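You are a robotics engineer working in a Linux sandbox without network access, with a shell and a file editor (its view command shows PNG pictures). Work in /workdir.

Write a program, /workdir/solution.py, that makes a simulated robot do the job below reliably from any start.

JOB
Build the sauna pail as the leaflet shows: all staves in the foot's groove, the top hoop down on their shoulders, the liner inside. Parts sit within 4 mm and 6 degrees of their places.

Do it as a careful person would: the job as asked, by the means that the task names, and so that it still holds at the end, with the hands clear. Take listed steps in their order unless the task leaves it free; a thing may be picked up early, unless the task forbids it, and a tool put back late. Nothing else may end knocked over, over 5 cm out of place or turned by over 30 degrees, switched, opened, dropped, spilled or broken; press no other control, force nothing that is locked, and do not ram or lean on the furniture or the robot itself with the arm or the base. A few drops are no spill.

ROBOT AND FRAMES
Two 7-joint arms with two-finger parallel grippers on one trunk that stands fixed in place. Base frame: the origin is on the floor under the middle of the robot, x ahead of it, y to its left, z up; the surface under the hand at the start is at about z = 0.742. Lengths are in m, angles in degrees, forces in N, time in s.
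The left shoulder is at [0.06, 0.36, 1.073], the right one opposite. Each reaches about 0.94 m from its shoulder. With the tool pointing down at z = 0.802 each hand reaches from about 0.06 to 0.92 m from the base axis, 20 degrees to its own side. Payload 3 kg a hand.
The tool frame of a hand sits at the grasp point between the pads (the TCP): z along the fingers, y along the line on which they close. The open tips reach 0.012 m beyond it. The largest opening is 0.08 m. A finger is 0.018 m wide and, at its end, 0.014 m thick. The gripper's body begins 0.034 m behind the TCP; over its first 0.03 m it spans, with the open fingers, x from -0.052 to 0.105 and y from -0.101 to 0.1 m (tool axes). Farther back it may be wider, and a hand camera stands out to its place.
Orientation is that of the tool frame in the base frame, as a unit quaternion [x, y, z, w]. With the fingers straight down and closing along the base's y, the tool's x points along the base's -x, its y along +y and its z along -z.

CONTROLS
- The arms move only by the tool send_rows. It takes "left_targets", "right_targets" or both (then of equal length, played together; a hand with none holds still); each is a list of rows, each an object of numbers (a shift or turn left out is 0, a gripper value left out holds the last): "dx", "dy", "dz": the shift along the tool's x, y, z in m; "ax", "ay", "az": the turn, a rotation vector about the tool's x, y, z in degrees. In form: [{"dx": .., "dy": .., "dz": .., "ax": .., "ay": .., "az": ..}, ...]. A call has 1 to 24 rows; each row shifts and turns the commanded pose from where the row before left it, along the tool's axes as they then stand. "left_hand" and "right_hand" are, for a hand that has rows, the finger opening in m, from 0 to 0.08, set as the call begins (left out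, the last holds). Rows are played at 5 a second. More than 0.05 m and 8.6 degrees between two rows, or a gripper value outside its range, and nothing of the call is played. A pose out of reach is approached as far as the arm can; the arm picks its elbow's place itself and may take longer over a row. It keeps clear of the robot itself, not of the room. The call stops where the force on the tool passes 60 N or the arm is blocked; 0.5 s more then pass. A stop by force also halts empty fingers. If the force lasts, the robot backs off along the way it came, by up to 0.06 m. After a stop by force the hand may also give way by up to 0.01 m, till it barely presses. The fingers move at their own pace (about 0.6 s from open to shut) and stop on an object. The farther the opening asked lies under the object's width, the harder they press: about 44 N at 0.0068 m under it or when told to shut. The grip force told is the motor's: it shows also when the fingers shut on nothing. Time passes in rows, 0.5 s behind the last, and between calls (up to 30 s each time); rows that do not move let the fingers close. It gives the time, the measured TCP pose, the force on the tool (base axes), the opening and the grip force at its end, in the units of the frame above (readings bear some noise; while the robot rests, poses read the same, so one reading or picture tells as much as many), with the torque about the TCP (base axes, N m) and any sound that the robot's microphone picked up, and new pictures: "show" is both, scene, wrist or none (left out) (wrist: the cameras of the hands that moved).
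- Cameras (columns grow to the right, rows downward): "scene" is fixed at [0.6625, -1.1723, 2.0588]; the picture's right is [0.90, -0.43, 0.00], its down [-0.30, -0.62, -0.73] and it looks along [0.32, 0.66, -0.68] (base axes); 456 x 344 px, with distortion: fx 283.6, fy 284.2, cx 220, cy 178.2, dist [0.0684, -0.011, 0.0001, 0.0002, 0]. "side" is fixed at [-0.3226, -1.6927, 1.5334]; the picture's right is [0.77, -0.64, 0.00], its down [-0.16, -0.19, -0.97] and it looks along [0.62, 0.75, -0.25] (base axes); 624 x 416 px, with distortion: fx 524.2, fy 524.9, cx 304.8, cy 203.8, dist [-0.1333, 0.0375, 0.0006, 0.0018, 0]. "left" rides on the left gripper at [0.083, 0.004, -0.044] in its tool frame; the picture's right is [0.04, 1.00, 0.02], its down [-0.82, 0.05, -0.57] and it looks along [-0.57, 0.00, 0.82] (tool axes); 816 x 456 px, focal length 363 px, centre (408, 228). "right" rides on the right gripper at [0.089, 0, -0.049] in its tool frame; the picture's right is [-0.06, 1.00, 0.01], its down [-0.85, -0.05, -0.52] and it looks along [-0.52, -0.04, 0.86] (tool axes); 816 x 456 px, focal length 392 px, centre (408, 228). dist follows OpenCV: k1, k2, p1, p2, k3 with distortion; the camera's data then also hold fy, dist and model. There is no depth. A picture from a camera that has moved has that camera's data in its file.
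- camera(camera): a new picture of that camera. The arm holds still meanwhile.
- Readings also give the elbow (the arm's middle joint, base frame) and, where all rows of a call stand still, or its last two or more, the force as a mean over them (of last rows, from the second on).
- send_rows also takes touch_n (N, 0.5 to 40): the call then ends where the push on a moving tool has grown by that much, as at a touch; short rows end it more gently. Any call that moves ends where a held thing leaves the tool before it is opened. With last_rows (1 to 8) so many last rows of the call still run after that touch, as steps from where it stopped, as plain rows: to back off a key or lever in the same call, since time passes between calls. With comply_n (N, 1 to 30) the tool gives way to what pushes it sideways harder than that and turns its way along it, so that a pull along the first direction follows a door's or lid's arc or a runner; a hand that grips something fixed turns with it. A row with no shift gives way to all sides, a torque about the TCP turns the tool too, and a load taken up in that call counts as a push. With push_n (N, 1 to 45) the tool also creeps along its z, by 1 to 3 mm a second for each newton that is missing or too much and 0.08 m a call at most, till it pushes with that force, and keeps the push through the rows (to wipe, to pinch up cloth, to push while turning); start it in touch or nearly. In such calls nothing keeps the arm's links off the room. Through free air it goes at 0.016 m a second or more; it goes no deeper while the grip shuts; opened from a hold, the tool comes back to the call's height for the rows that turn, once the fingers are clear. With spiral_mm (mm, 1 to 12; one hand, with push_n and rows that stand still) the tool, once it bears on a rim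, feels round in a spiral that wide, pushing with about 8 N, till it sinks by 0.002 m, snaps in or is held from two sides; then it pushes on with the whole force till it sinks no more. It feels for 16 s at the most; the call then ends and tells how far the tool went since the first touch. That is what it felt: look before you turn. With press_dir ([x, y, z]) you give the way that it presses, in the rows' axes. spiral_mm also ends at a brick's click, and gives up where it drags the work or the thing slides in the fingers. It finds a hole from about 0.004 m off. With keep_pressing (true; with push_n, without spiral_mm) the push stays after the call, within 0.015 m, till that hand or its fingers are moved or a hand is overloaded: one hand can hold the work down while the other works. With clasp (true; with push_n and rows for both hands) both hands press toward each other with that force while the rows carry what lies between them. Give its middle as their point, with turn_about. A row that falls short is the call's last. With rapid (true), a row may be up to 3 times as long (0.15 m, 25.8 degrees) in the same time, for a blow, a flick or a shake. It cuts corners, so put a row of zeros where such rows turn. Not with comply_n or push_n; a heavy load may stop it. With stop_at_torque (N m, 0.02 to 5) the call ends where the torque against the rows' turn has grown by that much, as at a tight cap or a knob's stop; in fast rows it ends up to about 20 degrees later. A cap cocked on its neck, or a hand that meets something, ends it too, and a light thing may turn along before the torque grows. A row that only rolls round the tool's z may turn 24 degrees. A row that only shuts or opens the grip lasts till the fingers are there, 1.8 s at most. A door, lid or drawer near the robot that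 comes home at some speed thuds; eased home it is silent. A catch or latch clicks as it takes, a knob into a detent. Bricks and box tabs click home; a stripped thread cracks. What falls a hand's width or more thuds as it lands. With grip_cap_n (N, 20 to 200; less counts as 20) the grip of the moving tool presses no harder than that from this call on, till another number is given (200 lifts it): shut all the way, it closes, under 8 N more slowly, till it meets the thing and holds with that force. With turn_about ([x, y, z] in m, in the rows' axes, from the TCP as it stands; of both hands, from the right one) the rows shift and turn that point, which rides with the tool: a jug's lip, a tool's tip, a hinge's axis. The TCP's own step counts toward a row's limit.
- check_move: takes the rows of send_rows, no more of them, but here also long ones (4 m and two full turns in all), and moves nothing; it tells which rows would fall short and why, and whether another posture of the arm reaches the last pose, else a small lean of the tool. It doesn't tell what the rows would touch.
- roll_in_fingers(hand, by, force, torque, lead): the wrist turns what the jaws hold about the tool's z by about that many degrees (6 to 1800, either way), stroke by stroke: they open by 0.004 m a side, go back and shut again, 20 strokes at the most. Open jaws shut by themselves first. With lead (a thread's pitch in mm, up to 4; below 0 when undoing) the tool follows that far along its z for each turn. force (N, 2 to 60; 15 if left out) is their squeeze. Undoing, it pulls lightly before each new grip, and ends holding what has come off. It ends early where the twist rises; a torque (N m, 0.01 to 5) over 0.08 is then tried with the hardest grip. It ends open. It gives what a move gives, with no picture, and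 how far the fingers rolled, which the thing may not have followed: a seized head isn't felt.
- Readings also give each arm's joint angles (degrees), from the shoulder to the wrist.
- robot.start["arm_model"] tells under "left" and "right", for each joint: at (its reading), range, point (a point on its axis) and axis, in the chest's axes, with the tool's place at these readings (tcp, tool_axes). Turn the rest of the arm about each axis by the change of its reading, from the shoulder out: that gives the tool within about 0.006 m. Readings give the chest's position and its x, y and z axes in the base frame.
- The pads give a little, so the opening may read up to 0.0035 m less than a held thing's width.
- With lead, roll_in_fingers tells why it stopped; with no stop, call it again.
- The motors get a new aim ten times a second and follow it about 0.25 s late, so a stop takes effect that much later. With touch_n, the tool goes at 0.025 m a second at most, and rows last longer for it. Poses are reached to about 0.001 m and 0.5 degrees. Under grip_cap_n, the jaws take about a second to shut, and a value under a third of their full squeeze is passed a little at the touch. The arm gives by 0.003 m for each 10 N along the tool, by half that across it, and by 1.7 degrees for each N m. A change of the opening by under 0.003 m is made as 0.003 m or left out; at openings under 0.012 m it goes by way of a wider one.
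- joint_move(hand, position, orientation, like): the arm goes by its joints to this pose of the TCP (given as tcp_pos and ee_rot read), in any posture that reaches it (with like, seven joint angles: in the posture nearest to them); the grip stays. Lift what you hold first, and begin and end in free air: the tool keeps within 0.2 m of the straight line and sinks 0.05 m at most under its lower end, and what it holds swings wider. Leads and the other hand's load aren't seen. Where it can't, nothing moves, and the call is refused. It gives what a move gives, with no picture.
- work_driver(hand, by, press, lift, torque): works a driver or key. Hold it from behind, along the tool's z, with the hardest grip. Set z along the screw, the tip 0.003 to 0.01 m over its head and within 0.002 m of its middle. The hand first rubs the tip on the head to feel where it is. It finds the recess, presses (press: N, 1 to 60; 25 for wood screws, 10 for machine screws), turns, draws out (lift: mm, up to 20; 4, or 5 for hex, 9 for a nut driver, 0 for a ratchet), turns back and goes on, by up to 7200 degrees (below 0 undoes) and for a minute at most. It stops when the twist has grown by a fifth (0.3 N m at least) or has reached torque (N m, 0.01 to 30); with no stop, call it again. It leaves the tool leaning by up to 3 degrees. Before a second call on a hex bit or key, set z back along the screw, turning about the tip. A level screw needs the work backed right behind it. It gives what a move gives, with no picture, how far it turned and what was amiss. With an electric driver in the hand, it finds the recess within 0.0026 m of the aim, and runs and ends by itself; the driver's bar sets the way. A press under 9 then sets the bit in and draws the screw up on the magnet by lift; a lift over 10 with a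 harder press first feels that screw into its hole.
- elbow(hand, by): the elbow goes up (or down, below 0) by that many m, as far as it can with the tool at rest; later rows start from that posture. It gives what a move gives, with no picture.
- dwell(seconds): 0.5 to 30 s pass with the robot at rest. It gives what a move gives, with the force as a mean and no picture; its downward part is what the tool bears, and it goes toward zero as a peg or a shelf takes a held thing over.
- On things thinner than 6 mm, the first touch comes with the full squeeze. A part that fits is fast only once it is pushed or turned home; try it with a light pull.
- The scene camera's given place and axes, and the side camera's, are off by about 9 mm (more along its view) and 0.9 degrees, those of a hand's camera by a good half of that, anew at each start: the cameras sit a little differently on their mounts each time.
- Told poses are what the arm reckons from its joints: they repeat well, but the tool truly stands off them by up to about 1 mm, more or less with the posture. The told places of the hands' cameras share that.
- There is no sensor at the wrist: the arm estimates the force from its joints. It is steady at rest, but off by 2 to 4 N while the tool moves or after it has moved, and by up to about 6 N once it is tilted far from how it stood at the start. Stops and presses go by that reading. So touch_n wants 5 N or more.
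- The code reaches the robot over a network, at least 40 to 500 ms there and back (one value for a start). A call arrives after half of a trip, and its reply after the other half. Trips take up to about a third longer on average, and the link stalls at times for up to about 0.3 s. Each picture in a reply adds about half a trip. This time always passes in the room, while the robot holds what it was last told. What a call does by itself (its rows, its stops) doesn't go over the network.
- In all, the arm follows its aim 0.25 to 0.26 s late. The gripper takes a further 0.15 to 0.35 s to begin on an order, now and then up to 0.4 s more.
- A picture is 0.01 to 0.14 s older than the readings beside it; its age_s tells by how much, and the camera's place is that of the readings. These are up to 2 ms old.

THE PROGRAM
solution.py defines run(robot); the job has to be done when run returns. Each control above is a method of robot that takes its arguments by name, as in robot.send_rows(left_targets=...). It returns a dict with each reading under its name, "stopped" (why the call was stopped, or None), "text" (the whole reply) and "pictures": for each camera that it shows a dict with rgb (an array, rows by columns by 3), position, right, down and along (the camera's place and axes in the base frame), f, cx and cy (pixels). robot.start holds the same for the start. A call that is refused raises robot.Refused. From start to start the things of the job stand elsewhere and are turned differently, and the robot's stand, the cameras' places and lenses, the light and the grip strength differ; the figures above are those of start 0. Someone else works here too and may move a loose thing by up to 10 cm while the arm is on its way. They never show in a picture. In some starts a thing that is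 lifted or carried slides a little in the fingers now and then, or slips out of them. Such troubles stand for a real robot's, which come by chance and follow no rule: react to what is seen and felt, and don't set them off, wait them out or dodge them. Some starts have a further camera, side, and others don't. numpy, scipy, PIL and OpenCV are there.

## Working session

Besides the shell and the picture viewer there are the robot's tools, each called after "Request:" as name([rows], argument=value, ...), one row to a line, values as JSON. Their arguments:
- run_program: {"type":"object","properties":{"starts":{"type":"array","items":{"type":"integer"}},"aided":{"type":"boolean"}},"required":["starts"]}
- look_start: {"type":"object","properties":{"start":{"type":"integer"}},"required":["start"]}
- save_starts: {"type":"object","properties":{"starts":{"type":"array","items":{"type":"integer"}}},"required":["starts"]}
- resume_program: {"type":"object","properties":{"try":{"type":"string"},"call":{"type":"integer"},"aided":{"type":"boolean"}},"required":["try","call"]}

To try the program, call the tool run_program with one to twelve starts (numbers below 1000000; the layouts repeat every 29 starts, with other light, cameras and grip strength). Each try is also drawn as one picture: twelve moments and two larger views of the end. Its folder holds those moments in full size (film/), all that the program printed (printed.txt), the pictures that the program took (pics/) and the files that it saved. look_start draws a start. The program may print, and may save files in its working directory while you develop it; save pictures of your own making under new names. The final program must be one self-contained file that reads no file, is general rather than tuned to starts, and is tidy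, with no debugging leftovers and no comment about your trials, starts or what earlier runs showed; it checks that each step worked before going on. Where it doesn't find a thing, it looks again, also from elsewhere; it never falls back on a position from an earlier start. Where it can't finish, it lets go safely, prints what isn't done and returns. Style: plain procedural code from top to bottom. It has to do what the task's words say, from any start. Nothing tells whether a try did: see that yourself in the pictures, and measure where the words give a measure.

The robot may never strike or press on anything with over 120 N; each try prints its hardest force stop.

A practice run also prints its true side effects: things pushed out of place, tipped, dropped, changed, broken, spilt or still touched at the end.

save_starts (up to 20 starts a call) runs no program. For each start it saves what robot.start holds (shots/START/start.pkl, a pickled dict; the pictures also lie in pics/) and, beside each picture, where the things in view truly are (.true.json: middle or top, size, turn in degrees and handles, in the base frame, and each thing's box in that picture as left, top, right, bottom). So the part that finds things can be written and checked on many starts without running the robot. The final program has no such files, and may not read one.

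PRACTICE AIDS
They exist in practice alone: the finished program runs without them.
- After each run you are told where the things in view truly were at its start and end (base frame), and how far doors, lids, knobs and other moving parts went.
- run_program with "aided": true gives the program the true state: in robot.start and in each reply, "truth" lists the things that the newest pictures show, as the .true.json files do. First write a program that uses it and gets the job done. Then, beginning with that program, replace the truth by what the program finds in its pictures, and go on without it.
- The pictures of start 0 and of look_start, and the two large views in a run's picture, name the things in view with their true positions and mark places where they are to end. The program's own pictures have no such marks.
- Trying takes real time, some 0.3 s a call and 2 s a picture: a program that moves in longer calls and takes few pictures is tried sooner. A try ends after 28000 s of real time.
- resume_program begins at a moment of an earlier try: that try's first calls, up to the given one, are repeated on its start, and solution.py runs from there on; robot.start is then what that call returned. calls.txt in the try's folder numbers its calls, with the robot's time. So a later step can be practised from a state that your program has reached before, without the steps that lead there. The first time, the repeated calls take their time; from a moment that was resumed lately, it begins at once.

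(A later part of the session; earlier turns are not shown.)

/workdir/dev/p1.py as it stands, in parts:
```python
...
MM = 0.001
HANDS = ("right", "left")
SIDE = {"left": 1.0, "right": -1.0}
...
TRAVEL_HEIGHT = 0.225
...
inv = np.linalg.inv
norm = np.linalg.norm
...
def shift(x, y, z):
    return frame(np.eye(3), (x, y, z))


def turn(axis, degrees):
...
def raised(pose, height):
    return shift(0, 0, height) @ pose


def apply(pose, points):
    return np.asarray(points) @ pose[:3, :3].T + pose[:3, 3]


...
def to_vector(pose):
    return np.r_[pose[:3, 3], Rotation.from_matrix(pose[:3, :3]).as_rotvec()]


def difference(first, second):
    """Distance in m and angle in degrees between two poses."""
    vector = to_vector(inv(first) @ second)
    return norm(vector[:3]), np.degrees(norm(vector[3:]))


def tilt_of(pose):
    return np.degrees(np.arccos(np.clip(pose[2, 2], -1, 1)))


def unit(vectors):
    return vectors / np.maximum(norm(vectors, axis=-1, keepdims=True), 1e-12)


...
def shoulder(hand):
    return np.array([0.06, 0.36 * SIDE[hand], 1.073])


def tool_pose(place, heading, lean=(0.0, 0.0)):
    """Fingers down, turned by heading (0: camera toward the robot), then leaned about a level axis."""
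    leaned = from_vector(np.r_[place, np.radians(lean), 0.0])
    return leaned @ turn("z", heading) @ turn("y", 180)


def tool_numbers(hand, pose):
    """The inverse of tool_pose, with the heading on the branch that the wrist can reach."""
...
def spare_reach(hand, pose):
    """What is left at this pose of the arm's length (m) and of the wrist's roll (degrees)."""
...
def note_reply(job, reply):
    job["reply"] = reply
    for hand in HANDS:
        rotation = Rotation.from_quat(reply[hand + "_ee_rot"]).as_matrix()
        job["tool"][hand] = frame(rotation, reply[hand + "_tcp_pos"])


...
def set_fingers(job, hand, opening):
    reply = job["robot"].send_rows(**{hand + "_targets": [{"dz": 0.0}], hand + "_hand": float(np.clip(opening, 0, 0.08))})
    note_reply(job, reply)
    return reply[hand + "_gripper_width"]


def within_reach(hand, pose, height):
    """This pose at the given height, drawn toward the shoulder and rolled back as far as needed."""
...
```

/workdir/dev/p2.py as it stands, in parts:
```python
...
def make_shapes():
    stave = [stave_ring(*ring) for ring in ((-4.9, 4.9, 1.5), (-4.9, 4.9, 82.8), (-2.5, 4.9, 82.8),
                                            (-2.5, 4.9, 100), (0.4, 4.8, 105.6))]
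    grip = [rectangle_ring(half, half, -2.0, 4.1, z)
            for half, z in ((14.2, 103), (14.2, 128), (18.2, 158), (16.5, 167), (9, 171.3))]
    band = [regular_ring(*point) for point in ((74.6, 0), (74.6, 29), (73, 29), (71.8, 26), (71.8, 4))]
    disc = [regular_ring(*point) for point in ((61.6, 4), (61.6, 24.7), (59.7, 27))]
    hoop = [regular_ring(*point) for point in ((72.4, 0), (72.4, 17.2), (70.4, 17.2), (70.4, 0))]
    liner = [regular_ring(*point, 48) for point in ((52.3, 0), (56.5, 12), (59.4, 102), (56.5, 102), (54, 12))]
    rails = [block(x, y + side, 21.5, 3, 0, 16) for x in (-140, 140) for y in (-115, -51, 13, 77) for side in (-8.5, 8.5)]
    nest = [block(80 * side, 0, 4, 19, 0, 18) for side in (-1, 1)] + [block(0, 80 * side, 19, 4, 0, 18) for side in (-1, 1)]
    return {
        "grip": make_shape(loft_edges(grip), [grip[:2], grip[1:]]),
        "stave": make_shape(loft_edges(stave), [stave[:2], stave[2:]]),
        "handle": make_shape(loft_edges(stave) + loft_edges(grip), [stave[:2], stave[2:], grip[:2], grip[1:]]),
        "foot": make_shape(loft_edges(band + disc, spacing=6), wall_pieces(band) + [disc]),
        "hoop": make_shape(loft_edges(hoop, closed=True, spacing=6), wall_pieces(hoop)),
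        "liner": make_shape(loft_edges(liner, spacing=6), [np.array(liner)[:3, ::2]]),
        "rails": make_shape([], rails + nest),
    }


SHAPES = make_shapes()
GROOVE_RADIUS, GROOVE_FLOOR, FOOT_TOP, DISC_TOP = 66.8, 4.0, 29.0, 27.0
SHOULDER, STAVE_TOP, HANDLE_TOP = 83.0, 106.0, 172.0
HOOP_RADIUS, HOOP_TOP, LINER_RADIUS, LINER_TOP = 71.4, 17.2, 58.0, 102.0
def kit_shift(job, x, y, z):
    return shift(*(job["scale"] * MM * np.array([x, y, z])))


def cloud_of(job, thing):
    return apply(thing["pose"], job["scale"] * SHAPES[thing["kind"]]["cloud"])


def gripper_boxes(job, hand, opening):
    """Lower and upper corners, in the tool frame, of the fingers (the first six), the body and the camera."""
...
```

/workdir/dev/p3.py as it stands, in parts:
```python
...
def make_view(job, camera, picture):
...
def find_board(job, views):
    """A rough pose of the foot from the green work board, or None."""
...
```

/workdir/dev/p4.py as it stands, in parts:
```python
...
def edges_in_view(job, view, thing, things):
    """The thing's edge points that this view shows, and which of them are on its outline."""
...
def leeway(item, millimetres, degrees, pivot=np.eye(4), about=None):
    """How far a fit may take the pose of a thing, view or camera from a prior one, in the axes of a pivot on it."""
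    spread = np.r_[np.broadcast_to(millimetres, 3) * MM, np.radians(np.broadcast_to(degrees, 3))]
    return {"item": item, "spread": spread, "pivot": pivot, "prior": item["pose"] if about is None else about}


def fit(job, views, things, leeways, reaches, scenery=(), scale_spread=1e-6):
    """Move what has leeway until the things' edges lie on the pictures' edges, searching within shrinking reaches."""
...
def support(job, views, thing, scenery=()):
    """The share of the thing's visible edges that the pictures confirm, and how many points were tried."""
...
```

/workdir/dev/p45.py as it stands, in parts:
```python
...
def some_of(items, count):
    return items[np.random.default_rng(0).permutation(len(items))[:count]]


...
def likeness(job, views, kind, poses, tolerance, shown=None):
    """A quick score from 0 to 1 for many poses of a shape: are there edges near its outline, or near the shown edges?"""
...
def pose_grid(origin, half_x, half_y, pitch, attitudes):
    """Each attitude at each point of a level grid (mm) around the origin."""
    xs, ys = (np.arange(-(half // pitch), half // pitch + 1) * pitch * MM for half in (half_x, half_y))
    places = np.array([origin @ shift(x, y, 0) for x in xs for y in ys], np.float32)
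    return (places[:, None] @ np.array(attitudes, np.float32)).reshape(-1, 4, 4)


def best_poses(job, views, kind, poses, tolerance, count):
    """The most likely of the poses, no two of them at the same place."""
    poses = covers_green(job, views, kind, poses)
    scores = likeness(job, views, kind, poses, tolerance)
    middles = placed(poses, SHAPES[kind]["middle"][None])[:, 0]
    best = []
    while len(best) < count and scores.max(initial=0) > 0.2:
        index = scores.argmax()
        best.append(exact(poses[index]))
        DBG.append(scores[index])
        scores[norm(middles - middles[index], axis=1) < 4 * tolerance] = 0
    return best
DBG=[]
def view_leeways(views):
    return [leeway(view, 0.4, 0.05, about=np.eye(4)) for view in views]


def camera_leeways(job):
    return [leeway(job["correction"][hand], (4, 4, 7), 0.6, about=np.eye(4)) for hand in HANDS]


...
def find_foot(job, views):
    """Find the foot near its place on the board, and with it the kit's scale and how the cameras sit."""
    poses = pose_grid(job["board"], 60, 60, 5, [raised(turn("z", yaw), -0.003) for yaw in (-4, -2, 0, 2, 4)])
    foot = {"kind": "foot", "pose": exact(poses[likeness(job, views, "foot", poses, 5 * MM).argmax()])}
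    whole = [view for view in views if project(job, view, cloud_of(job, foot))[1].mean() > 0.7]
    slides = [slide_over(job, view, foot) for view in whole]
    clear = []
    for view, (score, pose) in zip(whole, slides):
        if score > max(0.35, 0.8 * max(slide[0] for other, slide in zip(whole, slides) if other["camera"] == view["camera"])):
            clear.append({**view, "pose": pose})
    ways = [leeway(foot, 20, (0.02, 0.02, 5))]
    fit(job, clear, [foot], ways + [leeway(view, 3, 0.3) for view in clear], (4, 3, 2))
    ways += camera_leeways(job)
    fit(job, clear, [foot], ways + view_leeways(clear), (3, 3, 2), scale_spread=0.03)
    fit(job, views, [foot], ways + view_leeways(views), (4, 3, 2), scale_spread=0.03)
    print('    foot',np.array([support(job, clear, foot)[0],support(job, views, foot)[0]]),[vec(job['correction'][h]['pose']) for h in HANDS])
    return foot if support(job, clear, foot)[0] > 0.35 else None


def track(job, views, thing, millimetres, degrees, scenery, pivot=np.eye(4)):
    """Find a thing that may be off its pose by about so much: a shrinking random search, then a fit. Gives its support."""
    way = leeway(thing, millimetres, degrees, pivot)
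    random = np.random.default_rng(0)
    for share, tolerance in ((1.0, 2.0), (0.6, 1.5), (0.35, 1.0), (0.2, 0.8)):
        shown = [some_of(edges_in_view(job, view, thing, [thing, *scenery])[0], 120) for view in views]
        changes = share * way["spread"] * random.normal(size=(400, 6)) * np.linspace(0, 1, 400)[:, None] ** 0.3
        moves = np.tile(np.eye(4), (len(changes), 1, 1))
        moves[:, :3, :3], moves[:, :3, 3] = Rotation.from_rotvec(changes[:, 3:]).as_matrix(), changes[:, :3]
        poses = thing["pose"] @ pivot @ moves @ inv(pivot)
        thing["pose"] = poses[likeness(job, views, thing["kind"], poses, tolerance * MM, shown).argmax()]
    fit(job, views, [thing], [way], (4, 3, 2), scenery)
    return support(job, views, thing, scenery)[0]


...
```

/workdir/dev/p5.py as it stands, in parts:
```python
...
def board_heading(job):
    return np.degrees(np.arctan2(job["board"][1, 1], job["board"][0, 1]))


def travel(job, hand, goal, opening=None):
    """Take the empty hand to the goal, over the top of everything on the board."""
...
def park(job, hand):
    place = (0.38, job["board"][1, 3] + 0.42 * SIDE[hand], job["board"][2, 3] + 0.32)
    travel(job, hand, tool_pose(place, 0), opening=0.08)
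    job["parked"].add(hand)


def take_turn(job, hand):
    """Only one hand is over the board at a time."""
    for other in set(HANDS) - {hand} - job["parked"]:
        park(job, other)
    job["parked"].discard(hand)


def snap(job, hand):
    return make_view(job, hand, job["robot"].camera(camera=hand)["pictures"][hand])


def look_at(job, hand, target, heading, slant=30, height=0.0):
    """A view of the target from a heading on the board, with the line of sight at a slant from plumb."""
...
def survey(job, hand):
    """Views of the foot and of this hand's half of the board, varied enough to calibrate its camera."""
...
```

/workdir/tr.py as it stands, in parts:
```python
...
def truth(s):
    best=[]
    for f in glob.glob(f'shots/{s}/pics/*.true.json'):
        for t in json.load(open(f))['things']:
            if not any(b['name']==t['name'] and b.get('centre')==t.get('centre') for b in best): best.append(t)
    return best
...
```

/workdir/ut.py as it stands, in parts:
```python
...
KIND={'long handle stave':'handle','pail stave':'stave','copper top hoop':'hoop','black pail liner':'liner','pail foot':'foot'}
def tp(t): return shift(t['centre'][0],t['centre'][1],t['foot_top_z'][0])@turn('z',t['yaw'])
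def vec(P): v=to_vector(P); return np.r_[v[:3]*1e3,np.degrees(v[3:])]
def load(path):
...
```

```bash
cd /workdir && sed -i 's/block(80 \* side, 0, 4, 19, 0, 18)/block(79 * side, 0, 4, 19, 0, 10)/; s/block(0, 80 \* side, 19, 4, 0, 18)/block(0, 79 * side, 19, 4, 0, 10)/' dev/p2.py && sed -i 's/^HOOP_RADIUS, HOOP_TOP, LINER_RADIUS, LINER_TOP = .*/HOOP_RADIUS, HOOP_TOP, LINER_RADIUS, LINER_TOP = 71.4, 17.2, 57.7, 102.0/' dev/p2.py && cat > dev/p6.py <<'E'


# ---------------------------------------------------------------- choosing hand and grip

def stave_seat(job, slot):
    """Slot 0 is the far side of the foot; the others follow clockwise, seen from above."""
    return job["foot"]["pose"] @ turn("z", 180 - 45 * slot) @ kit_shift(job, 0, -GROOVE_RADIUS, GROOVE_FLOOR)


def seats(job, kind, slot):
    """The poses in which a part counts as fitted."""
    if kind in ("stave", "handle"):
        return [stave_seat(job, slot)]
    height, step = (GROOVE_FLOOR + SHOULDER, 45) if kind == "hoop" else (DISC_TOP, 30)
    return [job["foot"]["pose"] @ turn("z", yaw) @ kit_shift(job, 0, 0, height) for yaw in range(0, 360, step)]


def tips_at(spot, heading, lean):
    """The tool pose, leaned about its closing line, that brings the lowest edge of the fingertips to the spot's height."""
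    drop = 12 * np.cos(np.radians(lean)) + 9 * abs(np.sin(np.radians(lean)))
    return spot @ shift(0, 0, drop * MM) @ turn("z", heading) @ turn("y", 180 + lean)


def grips(job, kind):
    """Ways to hold a part, best first: the tool's pose in the part's frame, the held width and a cost."""
    options = []
    for heading in (0, 180):
        for lean in (0, -8, 8, -15, 15, -20, 20, -25, 25, -30, 30, -35, 35, -42, 42, -50, 50):
            cost = (lean / 20) ** 2
            if kind == "stave":
                for aside in (0, -7, 7, -13, 13):
                    options.append((tips_at(kit_shift(job, aside, 1.2, 85), heading, lean), 7.4, cost + (aside / 13) ** 2))
                options.append((tips_at(kit_shift(job, 0, -2.5, 83), heading + 90, lean), 57, cost + 1))
            elif kind == "handle":
                options.append((tips_at(kit_shift(job, 0, 1, 138), heading, lean), 6.1, cost))
                options.append((tips_at(kit_shift(job, 0, 1, 147), heading + 90, lean), 36.4, cost + 2))
            else:
                spot, wall = (kit_shift(job, 0, HOOP_RADIUS, HOOP_TOP - 10), 2.2) if kind == "hoop" else (
                    kit_shift(job, 0, LINER_RADIUS, LINER_TOP - 15), 4)
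                options += [(tips_at(turn("z", yaw) @ spot, heading, lean), wall, 3 * cost) for yaw in range(0, 360, 45)]
    return [{"pose": pose, "width": width * MM * job["scale"], "cost": cost}
            for pose, width, cost in sorted(options, key=lambda option: option[2])]


def distance_to_boxes(boxes, points):
    points = points[(abs(points[:, :2]) < 0.15).all(1) & (points[:, 2] < 0.03)]
    gaps = np.maximum(np.maximum(boxes[:, None, 0] - points, points - boxes[:, None, 1]), 0)
    return np.sqrt((gaps ** 2).sum(2).min(initial=0.02 ** 2))


def surroundings(job, part):
    return np.vstack([cloud_of(job, thing) for thing in [job["rails"], *job["things"]] if thing is not part])


def pose_cost(job, hand, pose, opening, cloud, rise=0.125):
    """How near a tool pose and the rise from it come to the arm's limits, the cloud, the board and the leaflet."""
    length, roll = np.min([spare_reach(hand, raised(pose, height)) for height in (0, rise)], axis=0)
    if length < 0.006 or roll < 5:
        return np.inf
    boxes = gripper_boxes(job, hand, opening)
    corners = apply(inv(job["board"]) @ pose, boxes[:, np.array(list(np.ndindex(2, 2, 2))), np.arange(3)])
    leaflet = ((0.14 - corners[..., 1]) * 0.88 + corners[..., 2] * 0.48).min()
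    gap = min(distance_to_boxes(boxes, apply(inv(pose), cloud)), leaflet, corners[2:, :, 2].min())
    if gap < 2.5 * MM:
        return np.inf
    return max(0, 0.03 - length) * 60 + max(0, 25 - roll) / 15 + max(0, 0.008 - gap) * 500


def best_transfer(job, parts, goals, by_faces, limit=np.inf):
    """The cheapest way to take one of the parts to one of the goals in one grip, or None."""
    best = None
    for part in parts:
        cloud, own = surroundings(job, part.get("original", part)), job["scale"] * SHAPES[part["kind"]]["cloud"]
        for grip in grips(job, part["kind"]):
            for hand in HANDS if grip["cost"] < limit and (grip["width"] < 0.045 or not by_faces) else ():
                opening = grip["width"] + FINGER_ROOM
                cost = grip["cost"] + pose_cost(job, hand, part["pose"] @ grip["pose"], opening, cloud)
                if cost >= limit or distance_to_boxes(gripper_boxes(job, hand, opening)[6:], apply(inv(grip["pose"]), own)) < 5 * MM:
                    continue
                for index, goal in enumerate(goals):
                    release = raised(goal, 0.016 if part["kind"] == "hoop" else 0.0) @ grip["pose"]
                    total = cost + pose_cost(job, hand, release, grip["width"] + RELEASE_ROOM, cloud)
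                    if total < limit:
                        limit, best = total, {"part": part, "hand": hand, "grip": grip, "goal": goal, "cost": total}
    return best


def free_places(job, part):
    """Upright poses on the board with room to set the part down."""
    tree = cKDTree(surroundings(job, part)[:, :2])
    if part["kind"] in ("stave", "handle"):
        spots, yaws = [(0, -125), (-60, -125), (60, -125), (-220, -110), (220, -110), (-230, -20), (230, -20)], range(0, 360, 45)
    else:
        spots, yaws = [(side * x, y) for side in (-1, 1) for x in (250, 290) for y in (-85, -20, 40)], (0, 22)
    poses = [job["board"] @ kit_shift(job, x, y, 0) @ turn("z", yaw) for x, y in spots for yaw in yaws]
    return [pose for pose in poses if tree.query(cloud_of(job, {**part, "pose": pose})[:, :2])[0].min() > 0.012]


def plan_step(job, parts, goals):
    """A transfer straight to a goal or else, marked as a stopover, to a place from which one leads there."""
    plan = best_transfer(job, parts, goals, True)
    if plan and plan["cost"] < STOPOVER_COST:
        return plan
    for place in free_places(job, parts[0]):
        limit = plan["cost"] - STOPOVER_COST if plan else np.inf
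        first = best_transfer(job, parts, [place], False, limit)
        second = first and best_transfer(job, [{**first["part"], "pose": place, "original": first["part"]}], goals, True, limit - first["cost"])
        if second:
            plan = {**first, "cost": first["cost"] + second["cost"] + STOPOVER_COST, "stopover": True}
    return plan

FINGER_ROOM, RELEASE_ROOM, STOPOVER_COST = 0.016, 0.010, 5
STEPS = [("handle", 0)] + [("stave", slot) for slot in (1, 2, 3, 4, 7, 6, 5)] + [("hoop", None), ("liner", None)]
E
cat > t9.py <<'E'
from ut import *
from tr import truth
def layout(s):
    d=pickle.load(open(f'shots/{s}/start.pkl','rb')); job=dict(tool={},mount={},correction={h:dict(pose=np.eye(4)) for h in HANDS}); note_reply(job,d)
    V=[make_view(job,c,p) for c,p in d['pictures'].items()]
    T=truth(s); job['scale']=[t['size'][2]/.172 for t in T if 'long' in t['name']][0]
    job['things']=[dict(kind=KIND[t['name']],pose=tp(t)) for t in T if t['name'] in KIND]
    F=[t for t in job['things'] if t['kind']=='foot']
    if not F:
        P=find_board(job,V); P[2,3]=job['things'][0]['pose'][2,3]; F=[dict(kind='foot',pose=P)]; job['things']+=F
    job['foot']=F[0]; job['board']=F[0]['pose']; job['rails']=dict(kind='rails',pose=job['board'])
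    return job
def sim(job):
    o=[]
    for kind,slot in STEPS:
        for _ in range(3):
            p=plan_step(job,[t for t in job['things'] if t['kind']==kind and 'seat' not in t],seats(job,kind,slot))
            if not p: o.append(f'{kind[:2]}{slot}:NONE'); break
            p['part']['pose']=p['goal']; g=p['grip']
            o.append(f"{kind[:2] if not slot else slot}{p['hand'][0].upper()}{'e' if g['width']>.03 else ''}{round(tilt_of(g['pose']@turn('y',180)))}({p['cost']:.1f})"+('>'+str(vec(inv(job['board'])@p['goal'])[[0,1,5]].round().astype(int)) if 'stopover' in p else ''))
            if 'stopover' not in p: p['part']['seat']=1; break
    return ' '.join(o)
if __name__=='__main__':
  for s in map(int,sys.argv[1:]):
    job=layout(s); t0=time.time()
    print(s,len(job['things']),job['board'][:2,3],sim(job),round(time.time()-t0),flush=True)
E
(python3 t9.py 0 1 2 3 4 5 6 7 8 9 > /tmp/a.txt & python3 t9.py 10 11 12 13 14 15 16 17 18 > /tmp/b.txt; wait); cat /tmp/a.txt /tmp/b.txt
```

```text
0 11 [ 0.8  -0.27] haRe15(2.6) 1R15(2.4) 2R0(0.0) 3R0(0.0) 4R8(0.4) 7R25(2.2) 6R8(2.9) 5Re25(8.9)>[   0 -125    0] 5R0(0.0) hoNone:NONE liR0(1.8) 7
1 11 [0.77 0.02] haR8(10.6)>[  61 -128 -135] haLe30(4.2) 1R25(2.0) 2R8(0.2) 3R0(0.0) 4L0(0.0) 7L15(1.7) 6L0(0.0) 5Re20(7.2)>[   0 -128    0] 5L0(0.0) hoNone:NONE liR0(1.7) 18
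2 11 [ 0.79 -0.14] haRe20(3.2) 1R15(1.9) 2R8(0.7) 3R0(1.0) 4R0(0.0) st7:NONE 6R20(1.8) 5R25(5.4) hoNone:NONE liR0(1.7) 22
3 11 [ 0.71 -0.26] haR15(0.6) 1R25(1.9) 2R0(0.0) 3R0(0.0) 4R0(0.0) 7R25(2.8) 6R8(0.3) 5R0(0.2) hoNone:NONE liR0(1.8) 23
4 11 [ 0.73 -0.16] haR0(1.6) 1R20(2.0) 2R0(0.0) 3R0(0.0) 4R0(0.0) 7R20(1.6) 6R0(0.0) 5Re20(7.1)>[   0 -119    0] 5R0(0.1) hoNone:NONE liR0(1.9) 17
5 11 [ 0.75 -0.11] haR20(1.7) 1R15(3.6) 2R0(0.0) 3R0(0.0) 4R0(0.1) 7R25(4.5) 6R0(0.0) 5Le20(7.0)>[   0 -122 -135] 5R0(0.0) hoNone:NONE liR0(1.9) 13
6 11 [ 0.74 -0.02] haL30(4.2) 1R25(1.9) 2R0(0.0) 3R0(0.0) 4L0(0.0) 7R25(5.3) 6R8(0.2) 5L8(0.4) hoNone:NONE liR0(1.8) 22
7 11 [0.74 0.07] haL15(0.9) 1R25(1.9) 2L8(0.2) 3L0(0.0) 4L0(0.0) 7L25(1.6) 6Re8(6.3)>[   0 -119    0] 6L0(0.1) 5Re15(6.6)>[-210 -105 -135] 5L0(0.1) hoNone:NONE liR0(1.9) 24
8 11 [ 0.73 -0.2 ] haR0(0.0) 1R15(3.7) 2R0(0.0) 3R0(0.0) 4R0(0.0) 7R25(2.6) 6R0(0.0) 5R20(3.1) hoNone:NONE liR0(1.9) 17
9 11 [0.78 0.06] haR0(8.6)>[  62 -129  -45] haL30(3.6) 1R30(3.9) 2R15(0.6) 3L0(0.0) 4L0(1.0) 7L15(1.6) 6Re8(6.4)>[   0 -129    0] 6L0(0.0) 5Re25(7.9)>[   0 -129  180] 5L0(0.0) hoNone:NONE liR0(2.1) 19
10 11 [ 0.71 -0.36] haR0(0.0) 1R25(1.9) 2R0(0.0) 3R0(0.0) 4R8(0.2) 7R15(3.8) 6R0(0.0) 5R8(2.1) hoNone:NONE liR0(1.8) 18
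11 11 [ 0.77 -0.05] haRe25(3.6) 1R15(1.6) 2R0(0.0) 3R0(0.0) 4L0(0.0) 7L8(7.0)>[   0 -129  180] 7L25(1.9) 6R15(2.0) 5L25(8.2)>[   0 -129    0] 5R0(0.0) hoNone:NONE liR0(1.7) 24
12 11 [ 0.81 -0.21] haRe20(3.0) 1R20(2.0) 2R0(0.0) 3R0(0.0) 4R0(0.1) 7R25(3.0) 6Re15(6.7)>[222 -19 -45] 6R8(0.2) 5R35(7.1) hoNone:NONE liR8(2.5) 17
13 11 [ 0.76 -0.14] haR15(1.6) 1R25(1.9) 2R0(0.0) 3R0(0.0) 4R8(0.2) 7R25(1.6) 6R15(1.0) 5Re25(8.3)>[ 212 -106  -90] 5R0(0.0) hoNone:NONE liR0(1.9) 14
14 11 [ 0.7  -0.21] haR0(0.0) 1R15(1.9) 2R0(0.0) 3R0(0.0) 4R8(0.4) 7R15(2.2) 6R0(0.0) 5R0(0.4) hoNone:NONE liR0(1.8) 17
15 11 [ 0.73 -0.28] haR8(0.2) 1R15(1.7) 2R0(0.0) 3R0(0.0) 4R0(0.0) 7R35(5.0) 6R0(0.0) 5R15(4.2) hoNone:NONE liR0(1.7) 9
16 11 [0.78 0.02] haL42(5.7) 1R20(2.5) 2R8(0.2) 3R0(0.0) 4L0(0.0) 7L25(1.9) 6R20(1.7) st5:NONE hoL0(0.0) liR20(6.1) 6
17 11 [ 0.79 -0.09] haRe25(3.6) 1R25(1.9) 2R0(0.1) 3R0(0.0) 4R0(0.3) 7R35(6.3) 6Re20(7.4)>[ 224 -112  -45] 6R8(0.2) 5Le20(7.5)>[   0 -127    0] 5R0(0.0) hoNone:NONE liR0(1.8) 21
18 11 [ 0.73 -0.2 ] haR8(0.2) 1R15(2.1) 2R0(0.0) 3R0(0.0) 4R0(0.0) 7R35(3.4) 6R0(0.0) 5R8(2.9) hoNone:NONE liR0(1.8) 12
```

```bash
cd /workdir && python3 - <<'E'
s=open('dev/p6.py').read()
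s=s.replace("-42, 42, -50, 50)","-42, 42, -50, 50, -58, 58)").replace("(0, -7, 7, -13, 13)","(0, -7, 7, -13, 13, -19, 19, -24, 24)").replace("0.016 if part","0.025 if part")
open('dev/p6.py','w').write(s)
E
cat > t10.py <<'E'
from t9 import *
for s in range(19):
    j=layout(s); p=j['board'][:2,3]; print(s,np.array([norm(p)*100,np.degrees(np.arctan2(p[1],p[0])),board_heading(j)]).round(),end='; ')
print()
job=layout(2); job['scale']=1.03
for r in (.82,.845):
  for hd in (-20,-10,0,10):
    o=[]
    for ang in (6,2,-2,-5,-8,-11,-14,-18):
        F=turn('z',ang)@shift(r,0,.752)@turn('z',hd-ang-90); job['foot']=dict(kind='foot',pose=F); job['board']=F; job['rails']['pose']=F
        q=''
        for slot,pre in ((1,()),(7,(1,2,3,4))):
            job['things']=[job['foot'],dict(kind='handle',pose=stave_seat(job,0))]+[dict(kind='stave',pose=stave_seat(job,j)) for j in pre]
            cloud=surroundings(job,None)
            for up in (0,.01):
                b=(np.inf,'-')
                for g in grips(job,'stave'):
                    for h in HANDS:
                        if g['cost']<b[0] and g['width']<.03: b=min(b,(g['cost']+pose_cost(job,h,raised(stave_seat(job,slot),up)@g['pose'],.017,cloud,.04),h[0]))
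                if b[0]<99: break
            q+=f"{b[1].upper() if up else b[1]}{b[0]:4.1f} "
        o.append(q)
    print(r,hd,'| '.join(o),flush=True)
job=layout(16)
print(sim(job)); print([(t['kind'],vec(inv(job['board'])@t['pose']).round(),t['pose'][:3,3]) for t in job['things'] if 'seat' not in t])
E
python3 t10.py
```

```text
0 [ 85. -19. -11.]; 1 [77.  1.  9.]; 2 [ 81. -10. -13.]; 3 [ 76. -20.  -9.]; 4 [ 75. -13.  -9.]; 5 [75. -8. -9.]; 6 [75. -2.  9.]; 7 [75.  5. 13.]; 8 [ 76. -15.  -9.]; 9 [78.  4. 11.]; 10 [ 80. -27. -13.]; 11 [77. -4. -1.]; 12 [ 83. -15.  -1.]; 13 [ 77. -11.  -3.]; 14 [ 73. -17. -13.]; 15 [ 79. -21. -13.]; 16 [78.  1.  9.]; 17 [80. -7.  9.]; 18 [ 76. -15.  -9.]; 
0.82 -20 r 2.6 l 3.1 | r 1.9 l 5.3 | r 1.6 l11.0 | r 1.6 - inf | r 1.6 - inf | r 1.6 - inf | r 1.6 - inf | r 1.6 r 1.7 
0.82 -10 r 3.4 l 2.1 | r 2.2 l 3.1 | r 1.9 l 4.7 | r 1.6 l 7.7 | r 1.6 L 9.2 | r 1.6 - inf | r 1.6 r 2.6 | r 1.6 r 1.6 
0.82 0 r 4.6 l 1.7 | r 3.1 l 2.1 | r 2.1 l 3.1 | r 1.9 l 4.4 | r 1.6 l 5.5 | r 1.6 r 3.0 | r 1.6 r 1.8 | r 1.6 r 1.6 
0.82 10 r 7.8 l 1.6 | r 4.7 l 1.9 | r 3.1 l 2.2 | r 2.3 l 3.1 | r 1.9 r 3.3 | r 1.6 r 1.9 | r 1.6 r 1.6 | r 1.6 r 1.6 
0.845 -20 r 4.3 l 7.8 | r 2.8 - inf | r 1.9 - inf | r 1.7 - inf | r 1.6 - inf | r 1.6 - inf | r 1.6 - inf | r 1.6 r 2.9 
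0.845 -10 r 5.4 l 3.6 | r 3.7 l 5.5 | r 2.5 l11.1 | r 1.9 - inf | r 1.6 - inf | r 1.6 - inf | r 1.6 r 7.9 | r 1.6 r 2.0 
0.845 0 r 9.1 l 2.4 | r 5.3 l 3.6 | r 3.6 l 5.3 | r 2.6 l 7.9 | r 1.9 - inf | r 1.7 r 9.7 | r 1.6 r 2.8 | r 1.6 r 1.6 
0.845 10 - inf l 1.9 | r 9.2 l 2.5 | r 5.5 l 3.7 | r 3.9 l 5.2 | r 2.9 l 7.7 | r 2.1 r 3.1 | r 1.8 r 1.9 | r 1.6 r 1.6 
haL42(5.7) 1R20(2.5) 2R8(0.2) 3R0(0.0) 4L0(0.0) 7L25(1.9) 6R20(1.7) st5:NONE hoL0(0.0) liR20(6.1)
[('stave', array([143.,  76.,   0.,   0.,   0.,   0.]), array([ 0.87, -0.11,  0.75])), ('foot', array([0., 0., 0., 0., 0., 0.]), array([0.78, 0.02, 0.75]))]
```

```bash
cd /workdir
python3 - <<'E'
s=open('dev/p45.py').read()
a=s.index('def track(')
s=s[:a]+'''def track(job, views, thing, millimetres, degrees, pivot=np.eye(4)):
    """Find a thing that may be off its pose by about so much, and give its support.

    A fit from where it is thought to be competes with one after a shrinking random search.
    """
    scenery = others(job, thing)
    rover = dict(thing)
    way = leeway(rover, millimetres, degrees, pivot)
    random = np.random.default_rng(0)
    for share, tolerance in ((1.5, 2.5), (1.0, 2.0), (0.6, 1.5), (0.35, 1.0), (0.2, 0.8)):
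        shown = [some_of(edges_in_view(job, view, rover, [rover, *scenery])[0], 100) for view in views]
        changes = share * way["spread"] * random.normal(size=(400, 6)) * np.linspace(0, 1, 400)[:, None] ** 0.3
        moves = np.tile(np.eye(4), (len(changes), 1, 1))
        moves[:, :3, :3], moves[:, :3, 3] = Rotation.from_rotvec(changes[:, 3:]).as_matrix(), changes[:, :3]
        poses = rover["pose"] @ pivot @ moves @ inv(pivot)
        rover["pose"] = poses[likeness(job, views, rover["kind"], poses, tolerance * MM, shown).argmax()]
    fit(job, views, [rover], [way], (4, 3, 2), scenery)
    fit(job, views, [thing], [leeway(thing, millimetres, degrees, pivot)], (6, 4, 3, 2), scenery)
    stayed, roved = (support(job, views, trial, scenery)[0] for trial in (thing, rover))
    if roved < stayed + 0.04:
        return stayed
    thing["pose"] = rover["pose"]
    return roved


def others(job, thing):
    return [other for other in [job["rails"], *job["things"]] if other is not thing]


def overlaps(job, thing):
    """Whether the thing would share its room with a known one."""
    tree = cKDTree(np.vstack([cloud_of(job, other) for other in job["things"] if other is not thing]))
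    return np.isfinite(tree.query(cloud_of(job, thing), distance_upper_bound=3 * MM)[0]).mean() > 0.15


def missing(job, kind):
    """How many parts of a kind are not located; the handle stave counts among the staves."""
    return KIT[kind] - sum(thing["kind"].replace("handle", "stave") == kind for thing in job["things"])


def admit(job, views, part):
    """Take a newly found part into the scene, telling the handle stave from the others by its top."""
    if part["kind"] == "stave" and not any(thing["kind"] == "handle" for thing in job["things"]):
        if missing(job, "stave") == 1 or support(job, views, {**part, "kind": "grip"}, job["things"])[0] > 0.35:
            part["kind"] = "handle"
    job["things"].append(part)


def find_standing(job, views, kind, origin, half_x, half_y):
    """Search the board around the origin for the missing parts of a kind that stand upright."""
    pitch, yaws, levels = {"stave": (4, np.arange(0, 180, 10), [0]), "hoop": (6, np.arange(0, 45, 7.5), [-9, 0]),
                           "liner": (6, [0], [-11, 0])}[kind]
    poses = pose_grid(origin, half_x, half_y, pitch, [raised(turn("z", yaw), z * MM) for yaw in yaws for z in levels])
    for pose in best_poses(job, views, kind, poses, 0.6 * pitch * MM, 3 * missing(job, kind) + 12):
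        if not missing(job, kind) or overlaps(job, {"kind": kind, "pose": pose}):
            continue
        trials = [{"kind": kind, "pose": pose @ turn("z", facing)} for facing in ((0, 180) if kind == "stave" else (0,))]
        room = ((2.5, 2.5, 0.4), (0.15, 0.1, 4)) if kind == "stave" else (3, 3)
        scores = [track(job, views, trial, *room) for trial in trials]
        log('cand',kind,vec(inv(job['board'])@pose)[[0,1,5]],np.array(scores))
        if max(scores) > FOUND and not overlaps(job, trials[np.argmax(scores)]):
            admit(job, views, trials[np.argmax(scores)])


def refine_scene(job, views):
    """Fit all that is found, the kit's scale and the cameras' mounts to the views together."""
    ways = [leeway(thing, 2, (2, 2, 2) if thing["kind"] in ("hoop", "liner") else (0.05, 0.05, 2)) for thing in job["things"]]
    fit(job, views, job["things"], ways + camera_leeways(job) + view_leeways(views), (4, 4, 3, 2, 2), [job["rails"]], 0.02)
    job["board"] = job["rails"]["pose"] = job["foot"]["pose"]

KIT = {"stave": 8, "hoop": 1, "liner": 1}
FOUND, STILL_THERE = 0.5, 0.35
'''
s=s.replace("        DBG.append(scores[index])\n","").replace("DBG=[]\n","\n").replace("print('    foot'","log('foot'")
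open('dev/p45.py','w').write(s)
s=open('dev/p6.py').read()
s=s.replace("for thing in [job[\"rails\"], *job[\"things\"]] if thing is not part])","for thing in others(job, part)])")
open('dev/p6.py','w').write(s)
s=open('dev/p5.py').read()
s=s.replace('''    place = (0.38, job["board"][1, 3] + 0.42 * SIDE[hand], job["board"][2, 3] + 0.32)
    travel(job, hand, tool_pose(place, 0), opening=0.08)
''','''    """Take the hand aside, to where its camera watches the foot."""
    place = np.array([0.45, job["board"][1, 3] + 0.42 * SIDE[hand], job["board"][2, 3] + 0.28])
    toward = unit((job["board"][:3, 3] - place)[:2])
    travel(job, hand, tool_pose(place, np.degrees(np.arctan2(toward[1], toward[0]))) @ turn("y", -25), opening=0.08)
''')
s+='''

def find_kit(job, start_views):
    """Find the board, then the foot and the loose parts. False if there is no foot to build on."""
    job["board"] = find_board(job, start_views)
    if job["board"] is None:
        return False
    views = [view for hand in HANDS for view in survey(job, hand)]
    job["foot"] = find_foot(job, views)
    if job["foot"] is None:
        return False
    job["things"], job["rails"] = [job["foot"]], {"kind": "rails", "pose": job["foot"]["pose"]}
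    for kind in ("stave", "hoop", "liner", "stave"):
        if missing(job, kind):
            find_standing(job, views, kind, job["foot"]["pose"] @ shift(0, -0.019, 0), 300 if kind == "stave" else 480, 190)
            refine_scene(job, views)
    return True


def nearest_hand(place):
    return min(HANDS, key=lambda hand: norm(place - shoulder(hand)))


def look_around(job, place, height=0.04):
    hand = nearest_hand(place)
    return [look_at(job, hand, place, heading, slant, height) for heading, slant in ((-65, 30), (0, 18), (65, 30))]


def find_lost(job):
    """Look for the parts that are not where they were, first around the last known place. True once all are located."""
    places = [job["lost at"]] if "lost at" in job else []
    places += [apply(job["board"], (x, -0.02, 0)) for x in (-0.12, 0.12, -0.36, 0.36)]
    for place in places:
        if not any(missing(job, kind) for kind in KIT):
            break
        origin = job["board"] @ shift(*apply(inv(job["board"]), place) * (1, 1, 0))
        views = look_around(job, raised(origin, 0.04)[:3, 3])
        for kind in KIT:
            if missing(job, kind):
                find_standing(job, views, kind, origin, 170, 170)
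    return not any(missing(job, kind) for kind in KIT)


def lose(job, part):
    log('LOST',part['kind'],vec(inv(job['board'])@part['pose']))
    job["lost at"] = part["pose"][:3, 3]
    job["things"] = [thing for thing in job["things"] if thing is not part]


def all_in_place(job, views):
    """Check the loose parts that these views show; one that is no longer there is given up as lost."""
    gone = []
    o=[]
    for part in loose_parts(job):
        trial, scenery = dict(part), others(job, part)
        fit(job, views, [trial], [leeway(trial, 0.5, 0.2)], (4, 3, 2), scenery)
        quality, tried = support(job, views, trial, scenery)
        if tried>5: o.append(f"{part['kind'][:2]} {quality:.2f}/{tried:.0f}/{difference(trial['pose'], part['pose'])[0]*1e3:.1f}")
        if tried > 40 and quality < STILL_THERE:
            gone.append(part)
    log('check',*o)
    for part in gone:
        lose(job, part)
    return not gone
'''
open('dev/p5.py','w').write(s)
E
cat > dev/p7.py <<'E'


# ---------------------------------------------------------------- moving a part

def misfit(job, part, seat):
    """How far a part is from a seat: sideways (m), upward at its highest (m) and in angle (degrees)."""
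    offset = inv(seat) @ part["pose"]
    shape = SHAPES[part["kind"]]
    points = job["scale"] * np.vstack([shape["middle"], *shape["corners"]])
    moved = apply(offset, points) - points
    return norm(moved[0, :2]), moved[:, 2].max(), tilt_of(offset) if part["kind"] == "liner" else difference(seat, part["pose"])[1]


def occupant(job, kind, slot):
    """The part that has entered this seat, even if it is not fully down, or None."""
    for part in job["things"]:
        for seat in seats(job, kind, slot) if part["kind"] == kind else ():
            aside, high, angle = misfit(job, part, seat)
            if aside < 0.008 and angle < 12 and -0.005 < high < {"hoop": 0.03, "liner": 0.05}.get(kind, 0.02):
                return part
    return None


def loose_parts(job):
    fitted = [job["foot"]] + [occupant(job, *step) for step in STEPS]
    return [thing for thing in job["things"] if not any(thing is other for other in fitted)]


def both_views(job):
    """A picture from each hand, set right by the foot."""
    views = [snap(job, hand) for hand in HANDS]
    fit(job, views, [job["foot"]], [leeway(view, 0.4, 0.1) for view in views], (4, 3, 2), others(job, job["foot"]))
    log('views',*[np.r_[vec(v['pose']),support(job,[v],job['foot'],others(job,job['foot']))] for v in views])
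    return views


def pick_up(job, hand, part, grip):
    """Grip the part and lift it a little, looking twice on the way whether it is still there."""
    take_turn(job, hand)
    grasp = part["pose"] @ grip["pose"]
    travel(job, hand, within_reach(hand, grasp, job["board"][2, 3] + TRAVEL_HEIGHT), opening=grip["width"] + FINGER_ROOM)
    views = [snap(job, hand)]
    if not all_in_place(job, views) or not move(job, hand, [raised(grasp, 0.035)], step=0.025):
        return False
    views.append(snap(job, hand))
    if not all_in_place(job, views[1:]):
        return False
    fit(job, views, [part], [leeway(part, (0.7, 0.7, 0.3), (0.1, 0.1, 0.7))], (4, 3, 2), others(job, part))
    true(job,part,'before grasp')
    if not move(job, hand, [part["pose"] @ grip["pose"]], step=0.005, touch=8):
        return False
    part["hold"] = inv(job["tool"][hand]) @ part["pose"]
    part["hold"][1, 3] = inv(grip["pose"])[1, 3]
    width = set_fingers(job, hand, 0.0)
    if not max(0.001, grip["width"] - 0.004) < width < grip["width"] + 0.004:
        set_fingers(job, hand, grip["width"] + FINGER_ROOM)
        lose(job, part)
        return False
    return bear(job, hand, part, [raised(job["aim"][hand], 0.03)], step=0.01)


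def holding(job, hand):
    return job["reply"][hand + "_gripper_width"] > 0.001 and job["reply"][hand + "_grip_force"] > 5


def bear(job, hand, part, goals, **options):
    """Move with a part in the fingers. False if the move did not end as planned."""
    arrived = move(job, hand, goals, **options)
    part["pose"] = job["tool"][hand] @ part["hold"]
    return arrived and holding(job, hand)


def see_held(job, hand, part):
    """Measure how the part sits in the fingers now."""
    views = both_views(job)
    tool = views[HANDS.index(hand)]["tool"][hand]
    part["pose"] = tool @ part["hold"]
    true(job,part,'held, predicted')
    quality = track(job, views, part, (2.5, 0.6, 2.5), (1.5, 3, 1), inv(part["hold"]))
    log('held',round(quality,2),vec(inv(tool)@part['pose']@inv(part['hold'])),*[np.array(support(job,[v],part,others(job,part))) for v in views])
    true(job,part,'held, seen')
    if quality > STILL_THERE:
        part["hold"] = inv(tool) @ part["pose"]
    return quality > STILL_THERE


def carry(job, hand, part, goal):
    """Lift the part over all that is on the way, and bring it above the goal."""
    start, end = job["aim"][hand], goal @ inv(part["hold"])
    cloud, way = surroundings(job, part), np.linspace(part["pose"][:2, 3], goal[:2, 3], 30)
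    below = cKDTree(way).query(cloud[:, :2])[0] < (0.06 if part["kind"] in ("stave", "handle") else 0.2)
    hang = max(start[2, 3] - cloud_of(job, part)[:, 2].min(), end[2, 3] - goal[2, 3])
    height = max(job["board"][2, 3] + TRAVEL_HEIGHT, cloud[below, 2].max(initial=0) + hang + 0.03)
    lift = [raised(start, 0.09)] if height > start[2, 3] + 0.09 else []
    return bear(job, hand, part, lift + [within_reach(hand, start, height), within_reach(hand, end, height)])


def put_in(job, hand, part, goal, stopover):
    """Bring the part to the mouth of its seat, a little aside of what it has to pass, and feel it down."""
    far = job["foot"]["pose"][:3, 1]
    aside, mouth, enough = {"hoop": (0.01 * far, 0.033, 0.021), "liner": (-0.005 * far, 0.095, 0.004)}.get(
        part["kind"], (-0.005 * goal[:3, 1], 0.032, 0.004))
    if stopover:
        aside, mouth, enough = 0 * far, 0.02, 0.004
    if not carry(job, hand, part, shift(*aside) @ goal) or not see_held(job, hand, part):
        return False
    for nudge in ((0, 0), (0, 1.3), (0, -1.3), (1.3, 0.5), (-1.3, 0.5), (0, 2.6), (0, -2.6)):
        above = shift(*aside) @ raised(goal, mouth) @ inv(part["hold"])
        if job["aim"][hand][2, 3] > above[2, 3] + 0.03:
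            bear(job, hand, part, [raised(above, min(0.085, job["aim"][hand][2, 3] - above[2, 3]))], step=0.02)
        if not bear(job, hand, part, [above], step=0.005, touch=8) or not see_held(job, hand, part):
            return False
        seat = goal @ shift(nudge[0] * MM, nudge[1] * MM, 0) @ inv(part["hold"])
        bear(job, hand, part, [raised(seat, mouth - 0.002)], step=0.002, degrees=1.0)
        if bear(job, hand, part, [raised(seat, 0.005)], step=0.003, touch=7, loaded=True):
            bear(job, hand, part, [raised(seat, -0.005)], step=0.001, touch=6, loaded=True)
        if not holding(job, hand):
            return False
        log('depth',nudge,round((part["pose"][2, 3] - goal[2, 3])*1e3,1))
        if part["pose"][2, 3] - goal[2, 3] < enough:
            return True
        bear(job, hand, part, [raised(seat, mouth)], step=0.01)
    return False


def let_go(job, hand, part, grip):
    """Open, draw back and see where the part has come to rest."""
    set_fingers(job, hand, grip["width"] + RELEASE_ROOM)
    move(job, hand, [raised(job["aim"][hand], 0.03)], step=0.01)
    move(job, hand, [within_reach(hand, job["aim"][hand], job["board"][2, 3] + TRAVEL_HEIGHT)])
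    quality = track(job, both_views(job), part, (1.5, 1.5, 4), (2, 2, 1), shift(*SHAPES[part["kind"]]["middle"]))
    log('rest',round(quality,2)); true(job,part,'rest')
    if quality < STILL_THERE:
        lose(job, part)


def transfer(job, plan):
    hand, part, grip = plan["hand"], plan["part"], plan["grip"]
    if pick_up(job, hand, part, grip):
        if put_in(job, hand, part, plan["goal"], "stopover" in plan):
            let_go(job, hand, part, grip)
            log('misfit',np.array(misfit(job,part,plan['goal']))*[1e3,1e3,1])
        else:
            raise Trouble()
    elif 'hold' in part and job["reply"][hand + "_grip_force"] > 5:
        raise Trouble()


def run(robot):
    job = {"robot": robot, "tool": {}, "mount": {}, "parked": set(), "scale": 1.0,
           "correction": {hand: {"pose": np.eye(4)} for hand in HANDS}}
    JOB.append(job)
    note_reply(job, robot.start)
    job["aim"] = dict(job["tool"])
    views = [make_view(job, camera, picture) for camera, picture in robot.start["pictures"].items()]
    if not find_kit(job, views):
        return
    log('scale',job['scale'],[vec(job['correction'][h]['pose']) for h in HANDS])
    for _ in range(30):
        todo = [step for step in STEPS if occupant(job, *step) is None]
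        if not find_lost(job) or len(todo)<2:
            break
        kind, slot = [step for step in STEPS if occupant(job, *step) is None][0]
        plan = plan_step(job, [part for part in loose_parts(job) if part["kind"] == kind], seats(job, kind, slot))
        if plan is None:
            log('NO PLAN',kind,slot)
            break
        mark(job,kind,slot,plan)
        transfer(job, plan)
    mark(job,'end',None,None)
    for hand in HANDS:
        park(job, hand)
E
cat > dev/z.py <<'E'

import pickle,traceback,time,copy
np.set_printoptions(suppress=True,linewidth=200,precision=2,legacy='1.25')
class Trouble(Exception): pass
JOB=[];REC=[];TRUTH=[];STATES=[];LINES=[]
KINDS={'long handle stave':'handle','pail stave':'stave','copper top hoop':'hoop','black pail liner':'liner','pail foot':'foot'}
def vec(P): v=to_vector(P); return np.r_[v[:3]*1e3,np.degrees(v[3:])]
def log(*a): LINES.append(f'[{len(REC)}] '+' '.join(map(str,a)))
def true(job,part,what):
    c=apply(part['pose'],[0,0,job['scale']*MM*dict(stave=53,handle=86,hoop=8.6,liner=51,foot=14.5)[part['kind']]])
    T=[t for t in TRUTH if KINDS.get(t['name'])==part['kind']]
    if T:
        t=min(T,key=lambda t:norm(t['centre']-c)); yaw=np.degrees(np.arctan2(part['pose'][1,0],part['pose'][0,0]))
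        log('   TRUE',what,'err',(c-t['centre'])@part['pose'][:3,:3]*1e3,'yaw',round((yaw-t['yaw']+22.5)%45-22.5,1),'tilt',round(tilt_of(part['pose']),1),t['tilt'])
def mark(job,kind,slot,plan):
    STATES.append((len(REC),copy.deepcopy({k:v for k,v in job.items() if k not in('robot','reply')})))
    if plan: log('=====',kind,slot,plan['hand'],'w',round(plan['grip']['width']*1e3),'cost',round(plan['cost'],1),'stop' if 'stopover' in plan else '',vec(inv(job['board'])@plan['part']['pose'])[[0,1,5]].round(),tool_numbers(plan['hand'],plan['part']['pose']@plan['grip']['pose']),tool_numbers(plan['hand'],plan['goal']@plan['grip']['pose']))
    else: log('=====',kind)
class Spy:
    def __init__(s,r): s.r=r; s.start=r.start; s.Refused=r.Refused
    def __getattr__(s,name):
        def call(**k):
            r=getattr(s.r,name)(**k)
            REC.append((name,k,{**r,'pictures':{c:{a:b for a,b in p.items() if a!='rgb'} for c,p in r.get('pictures',{}).items()}}))
            if name=='camera': TRUTH.extend(r.get('truth',[]))
            elif name!='check_move':
                TRUTH.clear(); h=k.get('hand') or ('left' if 'left_targets' in k else 'right')
                if r['stopped'] or 'ound' in r['text']: log('  stop',h[0],r['time_s'],(r['stopped'] or '')[:110].replace('the force on the tool changed by as much as was asked; the commanded pose now','touch'),r[h+'_wrist_force'],r[h+'_gripper_width'],[l for l in r['text'].split('\n') if 'ound' in l] or '')
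            return r
        return call
_move=move
def move(job,hand,goals,*a,**k):
    ok=_move(job,hand,goals,*a,**k)
    if not ok and not job['reply']['stopped']: log('  SHORT',hand,vec(inv(goals[-1])@job['tool'][hand]),job['reply'][hand+'_joint angles'],np.array(spare_reach(hand,goals[-1])))
    return ok
_run=run
def run(robot):
    spy=Spy(robot)
    try: _run(spy)
    except Trouble:
        log('TROUBLE'); job=JOB[0]
        for h in HANDS: snap(job,h)
        spy.camera(camera='scene')
    except Exception: log('CRASH',traceback.format_exc())
    pickle.dump((robot.start,REC,STATES),open('rec.pkl','wb'))
    open('log.txt','w').write('\n'.join(LINES)+'\n')
E
cat > mk.sh <<'E'
cd /workdir; cat dev/p1.py dev/p2.py dev/p3.py dev/p4.py dev/p45.py dev/p5.py dev/p6.py dev/p7.py $(ls dev/p8.py dev/p9.py 2>/dev/null) dev/z.py $1 > solution.py; python3 -c "import solution"
E
sh mk.sh
```

```text
(no output)
```

Request:
run_program(starts=[3], aided=true)

```text
start 3: the program ran to its end; ended at 847 s after 439 calls; force stops 0; side effects: none; picture: runs/012_start3/film.png
truly, at the start (base frame, m): long handle stave middle [0.809, -0.133, 0.833], turned 82.0 degrees; pail stave middle [0.766, -0.41, 0.8], turned -99.0 degrees; pail stave middle [0.703, -0.4, 0.8], turned -99.0 degrees; pail stave middle [0.623, -0.367, 0.8], turned 85.0 degrees; pail stave middle [0.578, -0.381, 0.8], turned 81.0 degrees; pail stave middle [0.62, -0.104, 0.8], turned 81.0 degrees; pail stave middle [0.683, -0.114, 0.8], turned 81.0 degrees; pail stave middle [0.724, -0.123, 0.8], turned -92.0 degrees; copper top hoop middle [0.805, -0.009, 0.756], turned 146.0 degrees; black pail liner middle [0.525, -0.496, 0.798], turned 131.0 degrees
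truly, at the end (base frame, m): long handle stave middle [0.778, -0.271, 0.837], turned 81.0 degrees; pail stave middle [0.658, -0.3, 0.804], turned -54.0 degrees; pail stave middle [0.702, -0.326, 0.804], turned -9.0 degrees; pail stave middle [0.723, -0.195, 0.804], turned 171.0 degrees; pail stave middle [0.673, -0.206, 0.804], turned -144.0 degrees; pail stave middle [0.751, -0.314, 0.804], turned 36.0 degrees; pail stave middle [0.766, -0.222, 0.804], turned 126.0 degrees; pail stave middle [0.646, -0.251, 0.804], turned -99.0 degrees; copper top hoop middle [0.806, -0.009, 0.756], turned 146.0 degrees; black pail liner middle [0.525, -0.496, 0.798], turned 131.0 degrees; folded blue t-shirt middle [0.526, -0.944, 0.767], turned -98.0 degrees; folded yellow t-shirt middle [0.537, -0.942, 0.745], turned -100.0 degrees; red t-shirt middle [0.76, -0.794, 0.767], its own corners (two of the hem, then the upper outer ends) [[0.681, -0.787, 0.737], [0.754, -0.789, 0.737], [0.794, -0.899, 0.736], [0.718, -0.71, 0.736]], the middle of its top edge [0.84, -0.829, 0.74], 21% lying open
```

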